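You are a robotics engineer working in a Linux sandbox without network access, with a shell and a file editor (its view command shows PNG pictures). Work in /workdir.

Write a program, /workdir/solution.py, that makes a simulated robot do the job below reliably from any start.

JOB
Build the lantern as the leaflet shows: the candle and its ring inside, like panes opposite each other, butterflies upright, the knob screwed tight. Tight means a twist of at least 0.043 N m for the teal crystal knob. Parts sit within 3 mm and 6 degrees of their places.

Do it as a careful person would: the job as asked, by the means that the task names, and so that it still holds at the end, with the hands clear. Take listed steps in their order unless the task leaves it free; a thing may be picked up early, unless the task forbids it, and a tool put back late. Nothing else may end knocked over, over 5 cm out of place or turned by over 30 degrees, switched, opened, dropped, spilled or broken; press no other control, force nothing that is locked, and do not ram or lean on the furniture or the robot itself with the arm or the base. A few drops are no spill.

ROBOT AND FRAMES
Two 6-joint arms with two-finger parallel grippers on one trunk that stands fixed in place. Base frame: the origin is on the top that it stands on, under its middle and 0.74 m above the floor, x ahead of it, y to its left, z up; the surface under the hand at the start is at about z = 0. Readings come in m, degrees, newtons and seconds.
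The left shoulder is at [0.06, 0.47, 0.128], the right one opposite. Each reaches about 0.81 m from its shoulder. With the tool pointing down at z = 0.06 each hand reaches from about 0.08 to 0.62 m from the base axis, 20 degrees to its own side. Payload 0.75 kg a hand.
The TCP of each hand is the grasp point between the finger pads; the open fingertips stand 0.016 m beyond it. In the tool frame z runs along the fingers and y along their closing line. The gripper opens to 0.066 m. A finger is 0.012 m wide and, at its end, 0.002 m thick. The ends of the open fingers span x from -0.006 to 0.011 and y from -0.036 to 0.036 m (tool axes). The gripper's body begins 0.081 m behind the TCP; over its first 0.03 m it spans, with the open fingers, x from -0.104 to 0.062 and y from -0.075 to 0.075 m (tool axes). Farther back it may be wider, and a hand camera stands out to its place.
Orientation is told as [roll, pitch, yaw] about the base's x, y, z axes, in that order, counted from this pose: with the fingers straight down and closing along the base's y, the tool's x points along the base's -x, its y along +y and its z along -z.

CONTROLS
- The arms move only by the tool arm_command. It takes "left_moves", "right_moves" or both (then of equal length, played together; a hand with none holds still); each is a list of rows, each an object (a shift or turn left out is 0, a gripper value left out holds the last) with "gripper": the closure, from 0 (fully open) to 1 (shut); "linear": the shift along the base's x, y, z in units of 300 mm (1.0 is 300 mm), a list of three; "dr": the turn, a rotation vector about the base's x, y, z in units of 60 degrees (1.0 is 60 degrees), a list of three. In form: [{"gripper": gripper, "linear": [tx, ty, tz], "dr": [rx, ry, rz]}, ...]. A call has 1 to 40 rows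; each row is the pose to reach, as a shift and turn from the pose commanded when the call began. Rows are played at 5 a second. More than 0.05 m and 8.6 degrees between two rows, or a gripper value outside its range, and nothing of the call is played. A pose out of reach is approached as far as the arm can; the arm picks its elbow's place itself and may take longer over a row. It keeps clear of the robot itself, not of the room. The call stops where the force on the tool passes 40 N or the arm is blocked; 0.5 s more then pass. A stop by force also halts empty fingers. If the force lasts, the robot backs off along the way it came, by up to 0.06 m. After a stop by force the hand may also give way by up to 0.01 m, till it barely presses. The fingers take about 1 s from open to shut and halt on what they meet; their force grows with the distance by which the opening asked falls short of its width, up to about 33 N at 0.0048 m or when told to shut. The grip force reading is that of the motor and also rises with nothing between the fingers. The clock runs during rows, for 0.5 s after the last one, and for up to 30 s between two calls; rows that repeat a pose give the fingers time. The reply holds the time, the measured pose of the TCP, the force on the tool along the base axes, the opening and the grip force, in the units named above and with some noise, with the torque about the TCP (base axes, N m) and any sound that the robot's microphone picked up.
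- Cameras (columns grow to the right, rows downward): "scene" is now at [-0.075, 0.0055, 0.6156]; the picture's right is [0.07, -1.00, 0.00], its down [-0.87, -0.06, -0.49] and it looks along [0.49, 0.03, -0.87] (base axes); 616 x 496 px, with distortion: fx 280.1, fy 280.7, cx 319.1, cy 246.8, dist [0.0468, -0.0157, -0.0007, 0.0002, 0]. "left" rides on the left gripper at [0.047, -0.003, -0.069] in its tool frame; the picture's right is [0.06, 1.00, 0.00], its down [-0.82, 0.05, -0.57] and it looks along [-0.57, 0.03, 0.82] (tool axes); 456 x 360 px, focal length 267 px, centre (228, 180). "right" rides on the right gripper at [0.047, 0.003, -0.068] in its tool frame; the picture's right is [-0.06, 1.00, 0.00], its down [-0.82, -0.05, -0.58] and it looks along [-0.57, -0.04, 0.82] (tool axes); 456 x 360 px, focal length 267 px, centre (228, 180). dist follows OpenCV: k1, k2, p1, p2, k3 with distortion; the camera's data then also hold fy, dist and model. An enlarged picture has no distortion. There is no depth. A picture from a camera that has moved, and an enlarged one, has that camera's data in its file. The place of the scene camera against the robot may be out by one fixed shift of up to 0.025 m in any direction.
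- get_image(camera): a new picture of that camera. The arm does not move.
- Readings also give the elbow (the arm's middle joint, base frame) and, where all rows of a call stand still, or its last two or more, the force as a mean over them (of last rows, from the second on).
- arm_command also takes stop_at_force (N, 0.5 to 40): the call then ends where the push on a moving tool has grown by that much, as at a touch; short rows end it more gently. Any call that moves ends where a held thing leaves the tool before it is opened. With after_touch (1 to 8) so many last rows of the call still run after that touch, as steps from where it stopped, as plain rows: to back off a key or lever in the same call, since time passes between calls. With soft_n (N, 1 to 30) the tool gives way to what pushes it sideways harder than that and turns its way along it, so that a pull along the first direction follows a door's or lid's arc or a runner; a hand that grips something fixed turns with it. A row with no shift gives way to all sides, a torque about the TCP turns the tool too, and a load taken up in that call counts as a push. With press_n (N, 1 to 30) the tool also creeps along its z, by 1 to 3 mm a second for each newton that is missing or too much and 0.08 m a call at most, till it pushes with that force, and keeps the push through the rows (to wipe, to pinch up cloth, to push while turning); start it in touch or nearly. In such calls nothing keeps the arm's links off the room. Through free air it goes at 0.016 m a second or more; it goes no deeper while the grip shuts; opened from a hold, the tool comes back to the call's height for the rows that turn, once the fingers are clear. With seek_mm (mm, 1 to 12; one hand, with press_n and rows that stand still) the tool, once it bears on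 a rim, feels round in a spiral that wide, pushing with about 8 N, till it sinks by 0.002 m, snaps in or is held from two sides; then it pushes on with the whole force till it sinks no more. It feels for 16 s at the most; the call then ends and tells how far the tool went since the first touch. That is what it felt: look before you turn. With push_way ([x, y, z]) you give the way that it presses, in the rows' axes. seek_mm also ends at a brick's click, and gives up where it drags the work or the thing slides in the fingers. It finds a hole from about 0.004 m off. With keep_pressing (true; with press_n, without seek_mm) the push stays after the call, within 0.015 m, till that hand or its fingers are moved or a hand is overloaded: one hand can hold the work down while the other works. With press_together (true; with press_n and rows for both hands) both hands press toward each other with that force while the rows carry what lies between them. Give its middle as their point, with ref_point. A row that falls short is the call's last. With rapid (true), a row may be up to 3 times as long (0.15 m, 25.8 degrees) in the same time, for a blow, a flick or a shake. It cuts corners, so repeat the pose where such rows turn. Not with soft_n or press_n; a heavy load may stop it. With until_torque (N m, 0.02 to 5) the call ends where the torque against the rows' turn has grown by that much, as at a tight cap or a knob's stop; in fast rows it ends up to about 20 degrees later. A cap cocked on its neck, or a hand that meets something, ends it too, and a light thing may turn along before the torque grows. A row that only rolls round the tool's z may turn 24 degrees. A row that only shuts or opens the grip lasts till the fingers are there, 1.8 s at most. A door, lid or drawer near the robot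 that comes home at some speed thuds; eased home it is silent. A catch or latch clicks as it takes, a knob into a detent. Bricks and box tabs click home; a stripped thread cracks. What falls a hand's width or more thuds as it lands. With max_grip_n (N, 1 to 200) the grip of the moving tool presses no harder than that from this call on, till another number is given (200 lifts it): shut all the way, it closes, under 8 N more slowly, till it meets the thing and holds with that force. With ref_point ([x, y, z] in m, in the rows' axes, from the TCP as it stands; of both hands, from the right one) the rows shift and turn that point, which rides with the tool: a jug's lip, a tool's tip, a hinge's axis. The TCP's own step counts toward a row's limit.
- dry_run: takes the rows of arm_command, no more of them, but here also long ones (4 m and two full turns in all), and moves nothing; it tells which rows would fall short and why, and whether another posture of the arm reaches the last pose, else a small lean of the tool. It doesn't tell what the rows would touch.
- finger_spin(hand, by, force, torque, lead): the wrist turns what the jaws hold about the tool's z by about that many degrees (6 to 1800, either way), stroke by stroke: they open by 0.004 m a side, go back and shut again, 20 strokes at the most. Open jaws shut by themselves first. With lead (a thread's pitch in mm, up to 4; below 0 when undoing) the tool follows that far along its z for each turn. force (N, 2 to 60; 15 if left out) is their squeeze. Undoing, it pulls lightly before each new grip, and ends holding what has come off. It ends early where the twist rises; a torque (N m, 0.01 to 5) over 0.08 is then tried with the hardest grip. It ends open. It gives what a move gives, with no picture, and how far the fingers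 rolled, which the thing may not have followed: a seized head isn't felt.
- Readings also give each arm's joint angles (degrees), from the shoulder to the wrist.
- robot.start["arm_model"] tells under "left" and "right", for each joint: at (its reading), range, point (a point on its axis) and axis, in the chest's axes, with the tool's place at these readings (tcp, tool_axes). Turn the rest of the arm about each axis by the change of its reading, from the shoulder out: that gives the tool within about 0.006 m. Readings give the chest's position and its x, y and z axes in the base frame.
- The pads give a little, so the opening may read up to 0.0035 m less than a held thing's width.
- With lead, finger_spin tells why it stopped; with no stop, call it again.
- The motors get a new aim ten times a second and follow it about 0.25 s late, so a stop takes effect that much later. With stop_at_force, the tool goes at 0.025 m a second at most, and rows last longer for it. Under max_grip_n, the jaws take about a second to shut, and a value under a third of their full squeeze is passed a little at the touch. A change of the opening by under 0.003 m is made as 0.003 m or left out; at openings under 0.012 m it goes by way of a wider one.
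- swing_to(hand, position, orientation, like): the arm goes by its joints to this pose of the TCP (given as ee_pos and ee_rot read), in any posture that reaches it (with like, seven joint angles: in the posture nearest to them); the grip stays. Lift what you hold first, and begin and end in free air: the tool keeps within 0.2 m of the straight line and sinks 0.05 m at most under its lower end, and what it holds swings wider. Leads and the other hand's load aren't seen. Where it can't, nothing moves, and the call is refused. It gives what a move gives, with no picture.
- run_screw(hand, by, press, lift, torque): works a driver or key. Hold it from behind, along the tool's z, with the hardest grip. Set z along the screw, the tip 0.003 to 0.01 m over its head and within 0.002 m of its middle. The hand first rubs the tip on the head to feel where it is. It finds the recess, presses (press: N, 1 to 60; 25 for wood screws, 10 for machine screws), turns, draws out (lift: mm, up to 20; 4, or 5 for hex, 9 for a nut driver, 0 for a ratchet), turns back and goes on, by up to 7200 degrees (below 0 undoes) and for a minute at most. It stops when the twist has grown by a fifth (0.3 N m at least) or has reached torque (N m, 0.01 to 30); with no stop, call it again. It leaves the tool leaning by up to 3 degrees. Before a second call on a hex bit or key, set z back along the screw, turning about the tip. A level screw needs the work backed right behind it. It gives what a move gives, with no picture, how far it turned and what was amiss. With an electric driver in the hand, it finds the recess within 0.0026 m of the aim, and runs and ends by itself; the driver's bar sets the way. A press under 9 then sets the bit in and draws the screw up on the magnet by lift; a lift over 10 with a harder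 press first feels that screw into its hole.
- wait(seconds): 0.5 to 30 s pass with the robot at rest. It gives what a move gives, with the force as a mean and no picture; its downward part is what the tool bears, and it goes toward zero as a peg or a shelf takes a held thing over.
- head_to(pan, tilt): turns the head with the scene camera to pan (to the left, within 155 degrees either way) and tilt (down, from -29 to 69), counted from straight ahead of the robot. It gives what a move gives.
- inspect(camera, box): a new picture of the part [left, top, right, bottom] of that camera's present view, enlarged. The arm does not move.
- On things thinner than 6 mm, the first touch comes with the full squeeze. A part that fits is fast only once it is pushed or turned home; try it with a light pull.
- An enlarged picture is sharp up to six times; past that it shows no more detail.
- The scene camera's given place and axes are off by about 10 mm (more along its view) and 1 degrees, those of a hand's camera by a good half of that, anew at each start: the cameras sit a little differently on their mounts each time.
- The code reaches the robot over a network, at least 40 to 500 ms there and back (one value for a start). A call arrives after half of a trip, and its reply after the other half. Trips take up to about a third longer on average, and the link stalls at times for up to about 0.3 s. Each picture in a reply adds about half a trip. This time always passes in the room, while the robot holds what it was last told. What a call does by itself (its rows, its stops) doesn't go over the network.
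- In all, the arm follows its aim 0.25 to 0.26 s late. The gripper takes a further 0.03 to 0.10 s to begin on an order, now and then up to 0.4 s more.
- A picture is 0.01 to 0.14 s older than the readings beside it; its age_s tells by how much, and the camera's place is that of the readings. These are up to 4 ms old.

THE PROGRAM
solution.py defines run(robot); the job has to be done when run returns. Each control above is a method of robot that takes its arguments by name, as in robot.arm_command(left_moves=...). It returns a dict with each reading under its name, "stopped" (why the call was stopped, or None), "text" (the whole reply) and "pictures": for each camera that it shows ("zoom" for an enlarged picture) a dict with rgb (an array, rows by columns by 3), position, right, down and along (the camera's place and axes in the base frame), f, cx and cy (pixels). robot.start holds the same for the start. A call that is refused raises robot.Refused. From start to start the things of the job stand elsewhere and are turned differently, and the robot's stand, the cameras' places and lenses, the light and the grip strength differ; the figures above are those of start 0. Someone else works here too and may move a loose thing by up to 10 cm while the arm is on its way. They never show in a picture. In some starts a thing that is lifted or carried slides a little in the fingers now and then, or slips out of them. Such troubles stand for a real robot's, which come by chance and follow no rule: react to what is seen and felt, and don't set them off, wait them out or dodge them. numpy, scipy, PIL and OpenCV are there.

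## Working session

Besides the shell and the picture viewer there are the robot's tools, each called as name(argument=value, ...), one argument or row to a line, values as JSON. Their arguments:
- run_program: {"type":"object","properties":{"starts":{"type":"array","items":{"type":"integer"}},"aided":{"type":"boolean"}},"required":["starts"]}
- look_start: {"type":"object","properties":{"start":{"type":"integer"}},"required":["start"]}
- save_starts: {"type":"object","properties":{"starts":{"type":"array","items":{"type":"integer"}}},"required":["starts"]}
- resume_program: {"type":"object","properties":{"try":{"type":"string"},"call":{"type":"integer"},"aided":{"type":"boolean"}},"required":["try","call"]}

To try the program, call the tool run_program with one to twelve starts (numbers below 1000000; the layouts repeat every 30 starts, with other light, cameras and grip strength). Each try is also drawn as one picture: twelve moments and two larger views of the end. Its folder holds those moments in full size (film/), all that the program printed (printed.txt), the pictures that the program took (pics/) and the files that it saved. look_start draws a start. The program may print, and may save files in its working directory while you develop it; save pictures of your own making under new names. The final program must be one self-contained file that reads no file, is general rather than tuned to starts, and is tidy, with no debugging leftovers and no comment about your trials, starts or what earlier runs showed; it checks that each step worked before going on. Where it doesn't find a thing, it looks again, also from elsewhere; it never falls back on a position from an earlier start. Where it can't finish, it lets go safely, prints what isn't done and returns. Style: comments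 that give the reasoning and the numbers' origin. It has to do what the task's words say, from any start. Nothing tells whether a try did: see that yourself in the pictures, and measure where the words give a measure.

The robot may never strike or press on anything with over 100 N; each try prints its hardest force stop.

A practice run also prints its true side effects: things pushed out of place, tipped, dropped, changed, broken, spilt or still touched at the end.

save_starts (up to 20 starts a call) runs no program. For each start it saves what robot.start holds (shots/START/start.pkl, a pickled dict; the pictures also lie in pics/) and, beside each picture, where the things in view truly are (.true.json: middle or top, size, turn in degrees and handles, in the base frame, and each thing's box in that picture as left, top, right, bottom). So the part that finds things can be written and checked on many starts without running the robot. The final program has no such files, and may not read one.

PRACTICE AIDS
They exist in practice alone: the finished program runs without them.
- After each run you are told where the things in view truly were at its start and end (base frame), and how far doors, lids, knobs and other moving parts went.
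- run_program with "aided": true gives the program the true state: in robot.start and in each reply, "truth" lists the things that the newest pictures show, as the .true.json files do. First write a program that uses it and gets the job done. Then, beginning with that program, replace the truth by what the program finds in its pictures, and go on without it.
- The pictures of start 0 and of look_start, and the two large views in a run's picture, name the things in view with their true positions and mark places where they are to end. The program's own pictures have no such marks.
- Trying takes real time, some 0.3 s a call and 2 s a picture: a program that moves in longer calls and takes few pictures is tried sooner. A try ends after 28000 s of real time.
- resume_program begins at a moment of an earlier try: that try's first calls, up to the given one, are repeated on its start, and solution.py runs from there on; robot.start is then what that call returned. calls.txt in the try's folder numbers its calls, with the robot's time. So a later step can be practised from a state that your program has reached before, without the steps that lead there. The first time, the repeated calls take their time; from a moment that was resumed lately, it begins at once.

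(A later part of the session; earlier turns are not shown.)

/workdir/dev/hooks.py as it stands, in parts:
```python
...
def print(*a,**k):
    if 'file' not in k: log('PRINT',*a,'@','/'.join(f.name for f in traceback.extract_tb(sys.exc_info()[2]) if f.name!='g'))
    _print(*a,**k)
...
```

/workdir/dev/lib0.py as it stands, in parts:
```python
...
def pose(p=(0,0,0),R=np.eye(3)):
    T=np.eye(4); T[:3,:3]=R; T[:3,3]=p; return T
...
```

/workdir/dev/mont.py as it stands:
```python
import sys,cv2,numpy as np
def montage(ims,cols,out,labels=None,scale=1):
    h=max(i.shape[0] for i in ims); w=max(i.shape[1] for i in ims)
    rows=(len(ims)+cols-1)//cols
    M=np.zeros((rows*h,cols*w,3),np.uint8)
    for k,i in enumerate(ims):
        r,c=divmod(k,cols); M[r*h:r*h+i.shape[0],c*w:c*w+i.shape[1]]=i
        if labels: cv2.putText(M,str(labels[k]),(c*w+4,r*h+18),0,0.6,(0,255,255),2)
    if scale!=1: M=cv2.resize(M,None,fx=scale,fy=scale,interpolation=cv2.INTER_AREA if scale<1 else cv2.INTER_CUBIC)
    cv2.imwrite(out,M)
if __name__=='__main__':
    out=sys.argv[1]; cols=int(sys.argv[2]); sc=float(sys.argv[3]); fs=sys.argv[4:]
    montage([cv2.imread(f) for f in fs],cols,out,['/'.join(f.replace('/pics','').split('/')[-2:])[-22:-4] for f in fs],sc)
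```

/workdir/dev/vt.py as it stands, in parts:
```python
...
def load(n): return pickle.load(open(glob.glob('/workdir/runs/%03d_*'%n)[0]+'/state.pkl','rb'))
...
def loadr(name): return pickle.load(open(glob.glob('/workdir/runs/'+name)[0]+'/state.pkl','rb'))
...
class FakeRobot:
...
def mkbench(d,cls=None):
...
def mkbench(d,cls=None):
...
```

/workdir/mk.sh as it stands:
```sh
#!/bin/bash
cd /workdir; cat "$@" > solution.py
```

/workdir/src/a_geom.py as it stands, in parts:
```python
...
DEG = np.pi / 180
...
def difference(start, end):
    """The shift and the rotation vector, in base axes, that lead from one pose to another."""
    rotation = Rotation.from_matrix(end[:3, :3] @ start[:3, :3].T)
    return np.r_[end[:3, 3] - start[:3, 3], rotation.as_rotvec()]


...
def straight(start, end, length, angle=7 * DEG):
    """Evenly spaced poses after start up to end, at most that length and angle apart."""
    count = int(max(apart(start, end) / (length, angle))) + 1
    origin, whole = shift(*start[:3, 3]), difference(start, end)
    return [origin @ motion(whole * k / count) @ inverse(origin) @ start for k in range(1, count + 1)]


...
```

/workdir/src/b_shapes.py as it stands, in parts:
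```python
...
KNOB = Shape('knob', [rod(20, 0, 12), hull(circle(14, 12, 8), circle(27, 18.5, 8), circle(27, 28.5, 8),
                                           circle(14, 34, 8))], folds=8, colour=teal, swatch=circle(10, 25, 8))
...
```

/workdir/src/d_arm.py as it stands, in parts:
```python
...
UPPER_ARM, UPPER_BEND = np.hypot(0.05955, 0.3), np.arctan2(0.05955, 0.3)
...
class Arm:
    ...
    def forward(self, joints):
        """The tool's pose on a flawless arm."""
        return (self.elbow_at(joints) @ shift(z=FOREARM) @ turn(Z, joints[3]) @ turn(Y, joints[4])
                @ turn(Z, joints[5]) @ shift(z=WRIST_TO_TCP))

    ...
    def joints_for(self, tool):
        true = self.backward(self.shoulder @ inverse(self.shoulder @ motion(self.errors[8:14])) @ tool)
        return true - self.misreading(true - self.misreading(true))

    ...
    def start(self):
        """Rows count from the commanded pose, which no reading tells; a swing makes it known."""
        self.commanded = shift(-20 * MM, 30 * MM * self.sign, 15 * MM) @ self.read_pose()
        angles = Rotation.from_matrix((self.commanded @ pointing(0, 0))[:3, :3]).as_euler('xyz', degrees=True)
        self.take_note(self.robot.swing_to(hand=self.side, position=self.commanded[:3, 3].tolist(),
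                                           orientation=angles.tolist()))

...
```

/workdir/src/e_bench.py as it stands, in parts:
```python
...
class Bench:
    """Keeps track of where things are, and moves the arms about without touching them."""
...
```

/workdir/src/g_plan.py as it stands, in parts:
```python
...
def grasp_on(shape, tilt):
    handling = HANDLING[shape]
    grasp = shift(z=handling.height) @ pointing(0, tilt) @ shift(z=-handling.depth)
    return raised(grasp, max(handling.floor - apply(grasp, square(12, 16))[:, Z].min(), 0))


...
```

View /tmp/a.png

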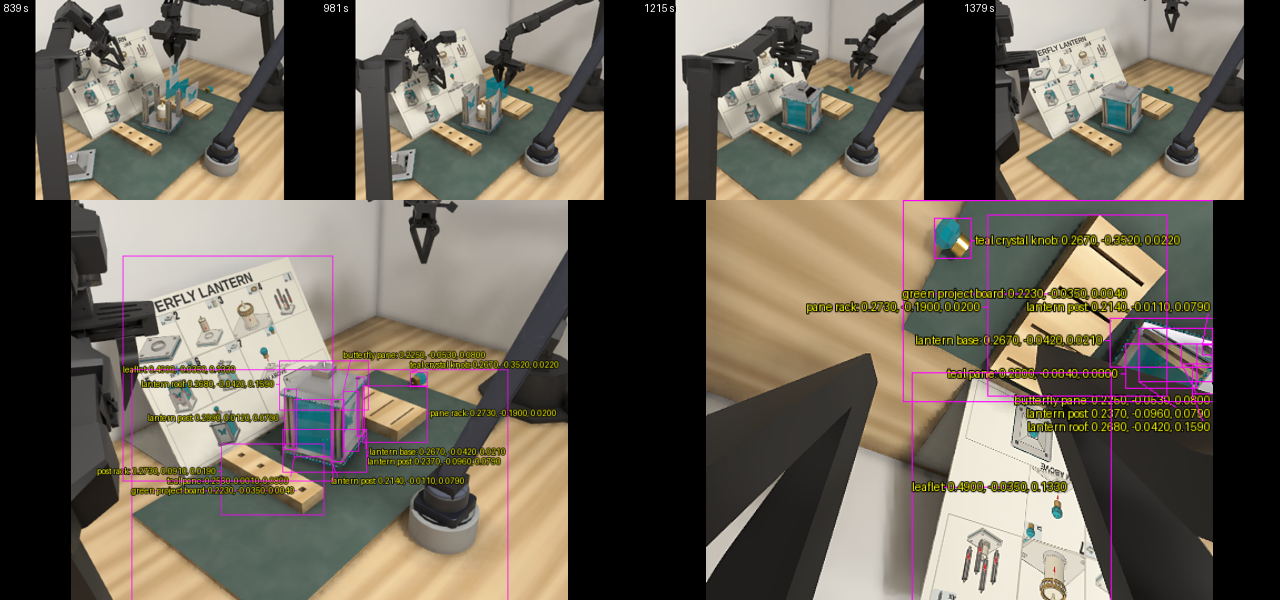

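```bash
cd /workdir && cat > /tmp/t.py <<'E'
exec(open('/workdir/dev/vt.py').read())
st=loadr('034_start24')
for n,name,k,r in st['calls']:
    if 540<=n<=549 or 556<=n<=563:
        if name=='arm_command':
            m=k['right_moves']; print(n,len(m),np.array(m[-1]['linear'])*300,np.array(m[-1]['dr'])*60,'|',np.array(r['right_ee_pos'])*1e3,np.array(r['right_joint angles']),r['right_contact_force'],r['stopped'])
print([k for k in r])
st=loadr('034_start16')
for n,name,k,r in st['calls']:
    if 866<=n<=896 and name=='arm_command':
            m=k['right_moves']; print(n,len(m),m[-1].get('gripper'),k.get('max_grip_n'),r['right_opening'],r['right_finger_force'],r['right_joint angles'][-1],r['right_ee_pos'],r['stopped'])
E
python /tmp/t.py
```

```text
540 17 [-68.33 -72.07 -87.32] [  4.26  51.81 -70.28] | [ 250.1 -391.5   42.4] [-15.9 -10.5   0.  153.5  49.2  57.5  43.2] [11.7, -4.6, -6.0] None
542 6 [ -0.55  19.29 -21.  ] [0.52 0.8  0.78] | [ 250.  -382.6   33.8] [-13.3  -8.7   0.  154.5  52.3  54.7  41.4] [-1.7, -2.2, 5.5] None
543 5 [-1.75  5.98 -6.72] [0.01 0.23 0.3 ] | [ 249.8 -382.2   33.7] [-13.2  -8.6   0.  154.5  52.3  54.7  41.5] [-2.7, -1.5, 6.2] None
544 5 [-3.44 -2.53  1.3 ] [-0.06  0.42  0.16] | [ 249.8 -382.2   33.7] [-13.2  -8.6   0.  154.5  52.3  54.7  41.5] [-2.6, -1.5, 5.7] None
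545 5 [-2.27  5.66 -6.78] [-0.08  0.29  0.3 ] | [ 249.8 -382.2   33.7] [-13.2  -8.6   0.  154.5  52.3  54.7  41.5] [-1.9, -1.7, 6.4] None
546 5 [-2.98 -3.52  2.53] [-0.2   0.22  0.09] | [ 249.8 -382.2   33.7] [-13.2  -8.6   0.  154.5  52.3  54.7  41.5] [-1.9, -1.5, 5.2] None
547 5 [-0.01  3.99 -4.21] [-0.05  0.01  0.07] | [ 249.2 -382.5   33.4] [-13.2  -8.6   0.  154.5  52.1  54.7  41.7] [-2.1, -2.8, 6.0] None
548 1 [0. 0. 0.] [0. 0. 0.] | [ 249.2 -382.4   33.4] [-13.2  -8.6   0.  154.5  52.1  54.7  41.7] [-2.5, -2.6, 7.2] None
549 8 [ 12.98 -47.46  54.69] [-0.58 -2.31 -1.35] | [ 258.6 -427.    80.9] [-25.4 -15.6   0.  147.5  41.8  68.8  46.7] [1.1, 2.6, -10.2] None
556 6 [-2.6   1.64 -2.98] [0.1  0.55 0.01] | [ 255.5 -401.2   64.2] [-10.  -19.6   0.  150.1  37.6  56.8  62. ] [2.2, -2.6, 6.7] None
557 8 [ -0.84  14.72 -22.18] [-0.01  0.21  0.24] | [ 256.  -386.7   41.8] [ -5.9 -15.3   0.  152.5  42.2  50.   59.4] [1.4, -2.1, 8.9] None
558 6 [-0.    3.23 -4.82] [-0.05 -0.24  0.45] | [ 255.9 -382.6   37.2] [ -4.4 -14.2   0.  152.7  43.1  48.5  58.9] [3.8, -3.5, 5.2] None
559 5 [ 0.05 -3.18  4.85] [ 0.02 -0.25  0.35] | [ 252.1 -386.3   38.3] [ -5.9 -14.5   0.  152.7  42.2  50.2  58.9] [5.6, -3.4, -4.6] None
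560 6 [-0.05  3.18 -4.85] [-0.06 -0.16  0.35] | [ 255.8 -382.8   38.2] [ -4.5 -14.6   0.  152.8  42.9  48.6  58.1] [0.2, -2.8, 8.2] None
561 5 [ 0.05 -3.18  4.85] [ 0.13  0.96 -1.71] | [ 252.5 -385.7   38.5] [ -5.5 -14.7   0.  152.8  42.1  49.9  60.4] [4.6, -3.8, -1.1] None
562 6 [-0.05  3.18 -4.85] [-0.14 -1.02  1.81] | [ 255.8 -382.    37.7] [ -4.3 -14.5   0.  152.9  43.4  48.4  57.9] [0.7, -3.1, 8.6] None
563 1 [0. 0. 0.] [0. 0. 0.] | [ 255.8 -382.    37.7] [ -4.3 -14.5   0.  152.9  43.4  48.4  57.9] [2.5, -3.0, 7.8] None
['stopped', 'time_s', 'left_ee_pos', 'left_ee_rot', 'left_contact_force', 'left_mean force', 'left_moment', 'left_opening', 'left_finger_force', 'left_joint angles', 'left_elbow', 'right_ee_pos', 'right_ee_rot', 'right_contact_force', 'right_mean force', 'right_moment', 'right_opening', 'right_finger_force', 'right_joint angles', 'right_elbow', "right joints allow a turn about the tool's z of", 'chest position', 'chest axes', 'truth']
866 20 None None 0.0454 0.0 -18.8 [0.2696, -0.0425, 0.2124] None
867 14 None None 0.0454 0.1 -130.2 [0.2696, -0.0432, 0.216] None
868 1 1.0 10 0.0266 8.7 -130.4 [0.2693, -0.0428, 0.216] None
869 20 None None 0.0266 9.0 27.8 [0.2711, -0.0419, 0.215] None
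870 14 None None 0.0266 8.4 139.0 [0.2699, -0.0436, 0.2146] None
871 1 0.31818181818181823 200 0.0454 0.0 139.1 [0.2701, -0.0437, 0.2147] None
872 20 None None 0.0454 0.1 -18.9 [0.2696, -0.0435, 0.2144] None
873 14 None None 0.0454 0.1 -130.0 [0.2696, -0.0435, 0.2187] None
874 1 1.0 10 0.0216 8.7 -130.4 [0.2695, -0.0434, 0.2188] None
875 1 0.3787878787878788 200 0.0407 0.1 -130.4 [0.2692, -0.0438, 0.2188] None
876 7 None None 0.0407 0.1 -130.5 [0.2689, -0.0437, 0.2531] None
877 4 0.25757575757575757 None 0.0486 0.1 -130.3 [0.2718, -0.0404, 0.2457] None
879 6 None None 0.0486 0.1 -131.1 [0.2723, -0.0419, 0.218] None
880 4 None None 0.0486 0.1 -131.4 [0.2719, -0.0408, 0.2123] None
881 4 None None 0.0486 0.1 -131.4 [0.2721, -0.0409, 0.2084] None
882 1 1.0 10 0.0266 8.7 -131.5 [0.2713, -0.0414, 0.2085] None
883 20 None None 0.0266 7.9 26.6 [0.2708, -0.0411, 0.2086] None
884 14 None None 0.0266 7.9 137.5 [0.271, -0.0409, 0.2086] None
885 1 0.31818181818181823 200 0.0454 0.1 138.3 [0.2714, -0.0407, 0.2088] None
886 20 None None 0.0454 0.0 -20.1 [0.2698, -0.0419, 0.2073] None
887 14 None None 0.0454 0.2 -131.1 [0.2702, -0.0429, 0.2115] None
888 1 1.0 10 0.0266 8.4 -131.6 [0.2705, -0.0421, 0.2115] None
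889 20 None None 0.0277 10.3 -122.3 [0.2702, -0.0424, 0.2117] stopped in row 3 (right hand): the torque grew by the amount asked; the commanded pose is now the measured one
890 1 None None 0.0274 10.4 -122.9 [0.2706, -0.042, 0.2137] None
891 1 0.31818181818181823 200 0.0446 0.1 -122.9 [0.2706, -0.0427, 0.2172] None
892 1 None None 0.0446 0.0 -122.9 [0.2706, -0.0427, 0.2172] None
893 1 1.0 10 0.0137 1.5 -123.1 [0.2711, -0.0424, 0.2216] None
894 1 0.3787878787878788 200 0.0403 0.1 -123.1 [0.2707, -0.0424, 0.2257] None
895 7 None None 0.0407 0.0 -123.6 [0.2694, -0.0442, 0.2666] None
896 5 0.25757575757575757 None 0.049 0.0 -132.2 [0.2711, -0.0421, 0.2531] None
```

```bash
cd /workdir && cat > /tmp/t.py <<'E'
exec(open('/workdir/dev/vt.py').read())
def show(run,a,b):
    st=loadr(run); print(run)
    for n,name,k,r in st['calls']:
        if a<=n<=b and name=='arm_command' and 'right_moves' in k:
            m=k['right_moves']; print(n,len(m),'g' if 'gripper' in m[-1] else ' ',(np.array(m[-1]['linear'])*300).round(1),'|',np.array(r['right_ee_pos'])*1e3,np.array(r['right_joint angles'])[[1,3,5]],r['right_opening'],'STOP' if r['stopped'] else '')
show('034_start16',829,856); show('034_start16',888,914)
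# smallest wrist radius by height
import collections
best=collections.defaultdict(lambda:9)
for f in glob.glob('/workdir/runs/03[134]*/state.pkl'):
    for n,name,k,r in pickle.load(open(f,'rb'))['calls']:
        for s in ('left','right'):
            if s+'_joint angles' in r:
                q=np.array(r[s+'_joint angles'])*DEG; R=UPPER_ARM*np.sin(q[1]+UPPER_BEND)+.3*np.sin(q[1]+q[3]); z=UPPER_ARM*np.cos(q[1]+UPPER_BEND)+.3*np.cos(q[1]+q[3])
                best[int(z*1e3//40)*40]=min(best[int(z*1e3//40)*40],R)
print({k:int(v*1e3) for k,v in sorted(best.items())})
print([j['range'] for j in FakeRobot().start['arm_model']['right']['joints']] if 'joints' in FakeRobot().start['arm_model']['right'] else FakeRobot().start['arm_model']['right'])
E
python /tmp/t.py 2>&1 | cut -c1-600
```

```text
034_start16
829 6   [-1.3 -5.  -8.9] | [271.8 -42.2 221.4] [ 26.1  54.4 100.6] 0.049 
830 4   [-1.5  1.1 -6.7] | [271.  -41.1 214.2] [25.6 56.5 98.6] 0.049 
831 4   [ 0.1  0.1 -3.9] | [271.  -40.9 210.3] [25.6 57.3 97.8] 0.049 
832 1 g [0. 0. 0.] | [270.3 -41.1 210.7] [25.4 57.5 97.8] 0.0263 
833 20   [ 0.   0.  -0.4] | [270.8 -41.3 210.3] [24.8 58.6 96.7] 0.0263 
834 14   [ 0.   0.  -0.3] | [270.5 -42.  210.4] [24.8 58.6 96.9] 0.0263 
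835 1 g [0. 0. 0.] | [270.1 -41.9 210.8] [24.8 58.5 97. ] 0.0454 
836 20   [0. 0. 0.] | [269.8 -41.6 211.1] [24.8 58.5 97. ] 0.0454 
837 14   [0. 0. 0.] | [269.8 -42.5 212.4] [24.8 58.2 97.4] 0.0454 
838 1 g [0. 0. 0.] | [270.  -41.5 212.4] [24.8 58.2 97.1] 0.0266 
839 20   [ 0.   0.  -0.4] | [270.2 -41.7 212. ] [24.7 58.5 96.9] 0.0263 
840 14   [ 0.   0.  -0.3] | [270.7 -42.3 211.6] [24.5 58.7 96.7] 0.0266 
841 1 g [0. 0. 0.] | [270.7 -42.3 211.6] [24.5 58.7 96.7] 0.0454 
842 20   [0. 0. 0.] | [269.3 -41.6 211.6] [24.5 58.7 96.7] 0.0454 
843 14   [ 0. -0.  0.] | [270.2 -42.8 213.1] [24.5 58.5 97.1] 0.0454 
844 1 g [0. 0. 0.] | [270.1 -42.8 213.1] [24.5 58.5 97.1] 0.0266 
845 20   [ 0.   0.  -0.4] | [270.8 -41.5 212.6] [24.5 58.6 96.6] 0.0266 
846 14   [ 0.   0.  -0.3] | [270.5 -42.2 212.3] [24.3 58.9 96.5] 0.0266 
847 1 g [0. 0. 0.] | [270.5 -42.2 212.3] [24.3 58.9 96.5] 0.0454 
848 20   [0. 0. 0.] | [269.2 -42.5 212.7] [24.3 58.9 96.7] 0.0454 
849 14   [0. 0. 0.] | [269.2 -42.8 215.4] [24.3 58.4 97.2] 0.0454 
850 1 g [0. 0. 0.] | [269.7 -42.8 215.4] [24.3 58.4 97.1] 0.0266 
851 20   [ 0.   0.  -0.4] | [270.4 -41.8 214.6] [24.2 58.7 96.5] 0.0266 
852 14   [ 0.   0.  -0.3] | [270.  -43.1 214.7] [24.1 58.9 96.6] 0.0266 
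853 1 g [0. 0. 0.] | [270.1 -43.1 214.7] [24.1 58.9 96.6] 0.0454 
854 20   [0. 0. 0.] | [269.1 -42.  214.3] [24.1 59.  96.4] 0.0454 
855 14   [0. 0. 0.] | [270.4 -43.3 215.5] [24.1 58.7 96.7] 0.0454 
856 1 g [0. 0. 0.] | [269.8 -42.8 215.4] [24.1 58.7 96.7] 0.0266 
034_start16
888 1 g [0. 0. 0.] | [270.5 -42.1 211.5] [25.2 57.6 97.9] 0.0266 
889 20   [ 0.   0.  -0.4] | [270.2 -42.4 211.7] [25.2 57.6 98. ] 0.0277 STOP
890 1   [-0.7 -2.4 17.1] | [270.6 -42.  213.7] [25.  57.6 97.8] 0.0274 
891 1 g [0. 0. 0.] | [270.6 -42.7 217.2] [24.6 57.6 97.7] 0.0446 
892 1   [0. 0. 0.] | [270.6 -42.7 217.2] [24.6 57.6 97.7] 0.0446 
893 1 g [0. 0. 0.] | [271.1 -42.4 221.6] [24.1 57.6 97.4] 0.0137 
894 1 g [0. 0. 0.] | [270.7 -42.4 225.7] [23.6 57.6 97.2] 0.0403 
895 7   [ 1.5  1.2 34.4] | [269.4 -44.2 266.6] [ 24.5  48.  104.7] 0.0407 
896 5 g [  0.5   3.1 -15.1] | [271.1 -42.1 253.1] [ 26.9  46.9 106.1] 0.049 
898 5   [ 0.6 -0.7 -7.6] | [272.3 -41.7 248.3] [ 27.5  46.8 106.3] 0.049 
900 4   [-3.9 -4.7 21. ] | [271.  -42.1 250.5] [ 26.1  48.6 104.6] 0.049 
902 5   [  2.2   4.2 -28.7] | [271.2 -41.7 241.1] [ 26.9  49.2 104.6] 0.049 
903 6   [-1.4 -3.6 -0.6] | [271.1 -42.6 221.9] [25.  56.  99.1] 0.049 
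904 5   [  1.3   4.4 -31.9] | [271.1 -42.4 207.9] [25.  58.8 96.8] 0.049 
905 4   [-0.  -0.1 -2.5] | [271.1 -42.5 205.8] [25.  59.2 96.5] 0.049 
906 1 g [0. 0. 0.] | [270.4 -41.8 203.7] [25.1 59.4 96.3] 0.0266 
907 20   [ 0.  -0.  -0.4] | [270.3 -41.9 203.7] [25.1 59.4 96.4] 0.027 STOP
908 1   [-0.1  1.  -5.9] | [270.3 -41.9 203.7] [25.1 59.4 96.4] 0.027 
909 1 g [0. 0. 0.] | [270.6 -41.7 203.7] [25.1 59.4 96.3] 0.045 
910 1   [0. 0. 0.] | [270.6 -41.7 203.7] [25.1 59.4 96.3] 0.045 
911 1 g [0. 0. 0.] | [270.6 -41.7 203.7] [25.1 59.4 96.3] 0.027 
912 20   [ 0.  -0.  -0.4] | [270.2 -42.3 204. ] [25.1 59.3 96.5] 0.0277 STOP
913 1   [ 0.   1.4 -6.2] | [270.1 -42.3 204. ] [25.1 59.3 96.5] 0.0274 
914 1 g [0. 0. 0.] | [269.9 -42.3 204. ] [25.1 59.3 96.5] 0.0403 
{0: 196, 40: 164, 80: 151, 120: 168, 160: 163, 200: 142, 240: 142, 280: 126, 320: 125, 360: 188, 400: 271, 440: 175, 480: 235}
{'at': [41.02, 9.42, 0.0, 78.53, 0.15, 92.74, 40.84], 'range': [[-175.0, 175.0], [-104.0, 70.0], [0.0, 0.0], [2.0, 178.0], [-175.0, 175.0], [-105.0, 126.0], [-175.0, 175.0]], 'point': [[0.06, -0.47, -0.048], [0.06, -0.47, 0.0], [0.06, -0.47, 0.0], [0.1414, -0.3992, 0.2862], [0.2922, -0.2681, 0.2934], [0.3676, -0.2025, 0.297], [0.3664, -0.2031, 0.1923]], 'axis': [[0.0, 0.0, 1.0], [-0.6563, 0.7545, 0.0], [0.0, 0.0, 0.0], [-0.6563, 0.7545, 0.0], [0.754, 0.6559, 0.0359], [-0.6564, 0.7544, 0.0026], [-0.0107, -0.0058, -0.9999]], 'slides': [False, False, False, False, False, False, False], 'tcp': [0.
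```

```bash
cd /workdir && cat > /tmp/t.py <<'E'
exec(open('/workdir/dev/vt.py').read())
st=loadr('034_start24'); out=[]
for v,tl in ((100,45),(103,55),(106,-55)):
    d=st['views'][v]; b=mkbench(d); a=b.arms[1]
    q=a.joints_for(b.knob.pose@grasp_on(KNOB,tl*DEG)); out.append(q); print((q/DEG).round(1).tolist(), a.forward(q)[:3,3])
E
python /tmp/t.py; cat > exp/dry1.py <<'E'

def run(robot):
    b=Bench(robot); a=b.arms[1]
    def dry(q):
        rows=straight(a.commanded,a.forward(np.array(q)*DEG),0.3,40*DEG)
        st=[difference(a.commanded,p) for p in rows]
        r=robot.dry_run(right_moves=[dict(linear=(s[:3]/.3).tolist(),dr=(s[3:]/60/DEG).tolist()) for s in st])
        print(q,len(rows),r['text'][:330].replace('\n',' | '))
    dry([-8,-3,155,56,52,38]); dry([-13.2,-8.6,154.5,52.3,54.7,41.5]); dry([0,-8,153,48,42,55]); dry([-4.4,-14.2,152.7,43.1,48.5,58.9])
    dry([0,-8,153,0,42,0]);dry([0,-8,158,0,42,0]);dry([0,-20,153,0,42,0]);dry([0,-20,160,0,42,0]);dry([0,-40,160,0,60,0])
    for e in (50,44,38,32): dry([73,26+(75-e)*.1,e,-15,104,62])
E
./mk.sh src/[a-e]_*.py exp/dry1.py
```

```text
[-8.1, -4.3, 155.5, 58.9, 49.7, 37.7] [ 0.25 -0.37  0.02]
[0.9, -10.5, 153.8, 48.5, 42.7, 56.6] [ 0.26 -0.37  0.02]
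[0.9, -10.8, 154.0, 48.5, 42.7, -123.2] [ 0.26 -0.37  0.02]
```

run_program(
  starts=[24],
  aided=true,
)

```text
start 24: the program ran to its end; ended at 3 s after 13 calls; force stops 0; side effects: none; picture: runs/035_start24/film.png
truly, at the start (base frame, m): lantern base middle [0.264, -0.048, 0.021], turned 178.0 degrees; cream votive candle middle [0.175, 0.176, 0.045], turned -74.0 degrees; gold candle ring middle [0.101, -0.209, 0.014], turned -89.0 degrees; lantern post middle [0.201, 0.09, 0.082], turned -90.0 degrees; butterfly pane middle [0.199, -0.19, 0.066], turned -90.0 degrees; lantern post middle [0.249, 0.09, 0.082], turned -90.0 degrees; teal pane middle [0.295, -0.19, 0.066], turned -90.0 degrees; lantern post middle [0.297, 0.09, 0.082], turned -90.0 degrees; butterfly pane middle [0.247, -0.19, 0.066], turned -90.0 degrees; lantern post middle [0.345, 0.09, 0.082], turned -90.0 degrees; teal pane middle [0.343, -0.19, 0.066], turned -90.0 degrees; lantern roof middle [0.326, 0.293, 0.032], turned -133.0 degrees; teal crystal knob middle [0.267, -0.352, 0.022], turned 85.0 degrees; leaflet middle [0.49, -0.035, 0.133], turned -90.0 degrees; post rack middle [0.273, 0.09, 0.019], turned -90.0 degrees; green project board middle [0.223, -0.035, 0.004], turned -90.0 degrees
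truly, at the end (base frame, m): lantern base middle [0.264, -0.048, 0.021], turned 178.0 degrees; cream votive candle middle [0.175, 0.176, 0.045], turned -74.0 degrees; gold candle ring middle [0.101, -0.209, 0.014], turned -89.0 degrees; lantern post middle [0.201, 0.09, 0.082], turned -90.0 degrees; butterfly pane middle [0.199, -0.19, 0.066], turned -90.0 degrees; lantern post middle [0.249, 0.09, 0.082], turned -90.0 degrees; teal pane middle [0.295, -0.19, 0.066], turned -90.0 degrees; lantern post middle [0.297, 0.09, 0.082], turned -90.0 degrees; butterfly pane middle [0.247, -0.19, 0.066], turned -90.0 degrees; lantern post middle [0.345, 0.09, 0.082], turned -90.0 degrees; teal pane middle [0.343, -0.19, 0.066], turned -90.0 degrees; lantern roof middle [0.326, 0.293, 0.032], turned -133.0 degrees; teal crystal knob middle [0.267, -0.352, 0.022], turned 85.0 degrees; leaflet middle [0.49, -0.035, 0.133], turned -90.0 degrees; post rack middle [0.273, 0.09, 0.019], turned -90.0 degrees; green project board middle [0.223, -0.035, 0.004], turned -90.0 degrees
[-8, -3, 155, 56, 52, 38] 3 right hand would fall short: row 3 (row 3: the arm would meet the robot's body; short by 0.008 m and 3.0 degrees; no clear posture reaches the last pose from here; it does with the tool turned by [0.0, 11.0, 10.0] degrees about the base axes)
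[-13.2, -8.6, 154.5, 52.3, 54.7, 41.5] 3 every row is in reach
[0, -8, 153, 48, 42, 55] 3 every row is in reach
[-4.4, -14.2, 152.7, 43.1, 48.5, 58.9] 3 every row is in reach
[0, -8, 153, 0, 42, 0] 2 every row is in reach
[0, -8, 158, 0, 42, 0] 2 right hand would fall short: row 2 (row 2: the arm would meet the robot's body; short by 0.031 m and 1.0 degrees; no clear posture reaches the last pose from here; it does with the tool turned by [-21.0, 21.0, 4.0] degrees about the base axes)
[0, -20, 153, 0, 42, 0] 2 every row is in reach
[0, -20, 160, 0, 42, 0] 2 right hand would fall short: row 2 (row 2: the arm would meet the robot's body; short by 0.011 m and 0.0 degrees; no clear posture reaches the last pose from here; it does with the tool turned by [0.0, 15.0, 0.0] degrees about the base axes)
[0, -40, 160, 0, 60, 0] 2 right hand would fall short: row 2 (row 2: the arm would meet the robot's body; short by 0.034 m and 0.0 degrees; no clear posture reaches the last pose from here)
[73, 28.5, 50, -15, 104, 62] 1 every row is in reach
[73, 29.1, 44, -15, 104, 62] 1 every row is in reach
[73, 29.7, 38, -15, 104, 62] 1 every row is in reach
[73, 30.3, 32, -15, 104, 62] 1 every row is in reach
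```

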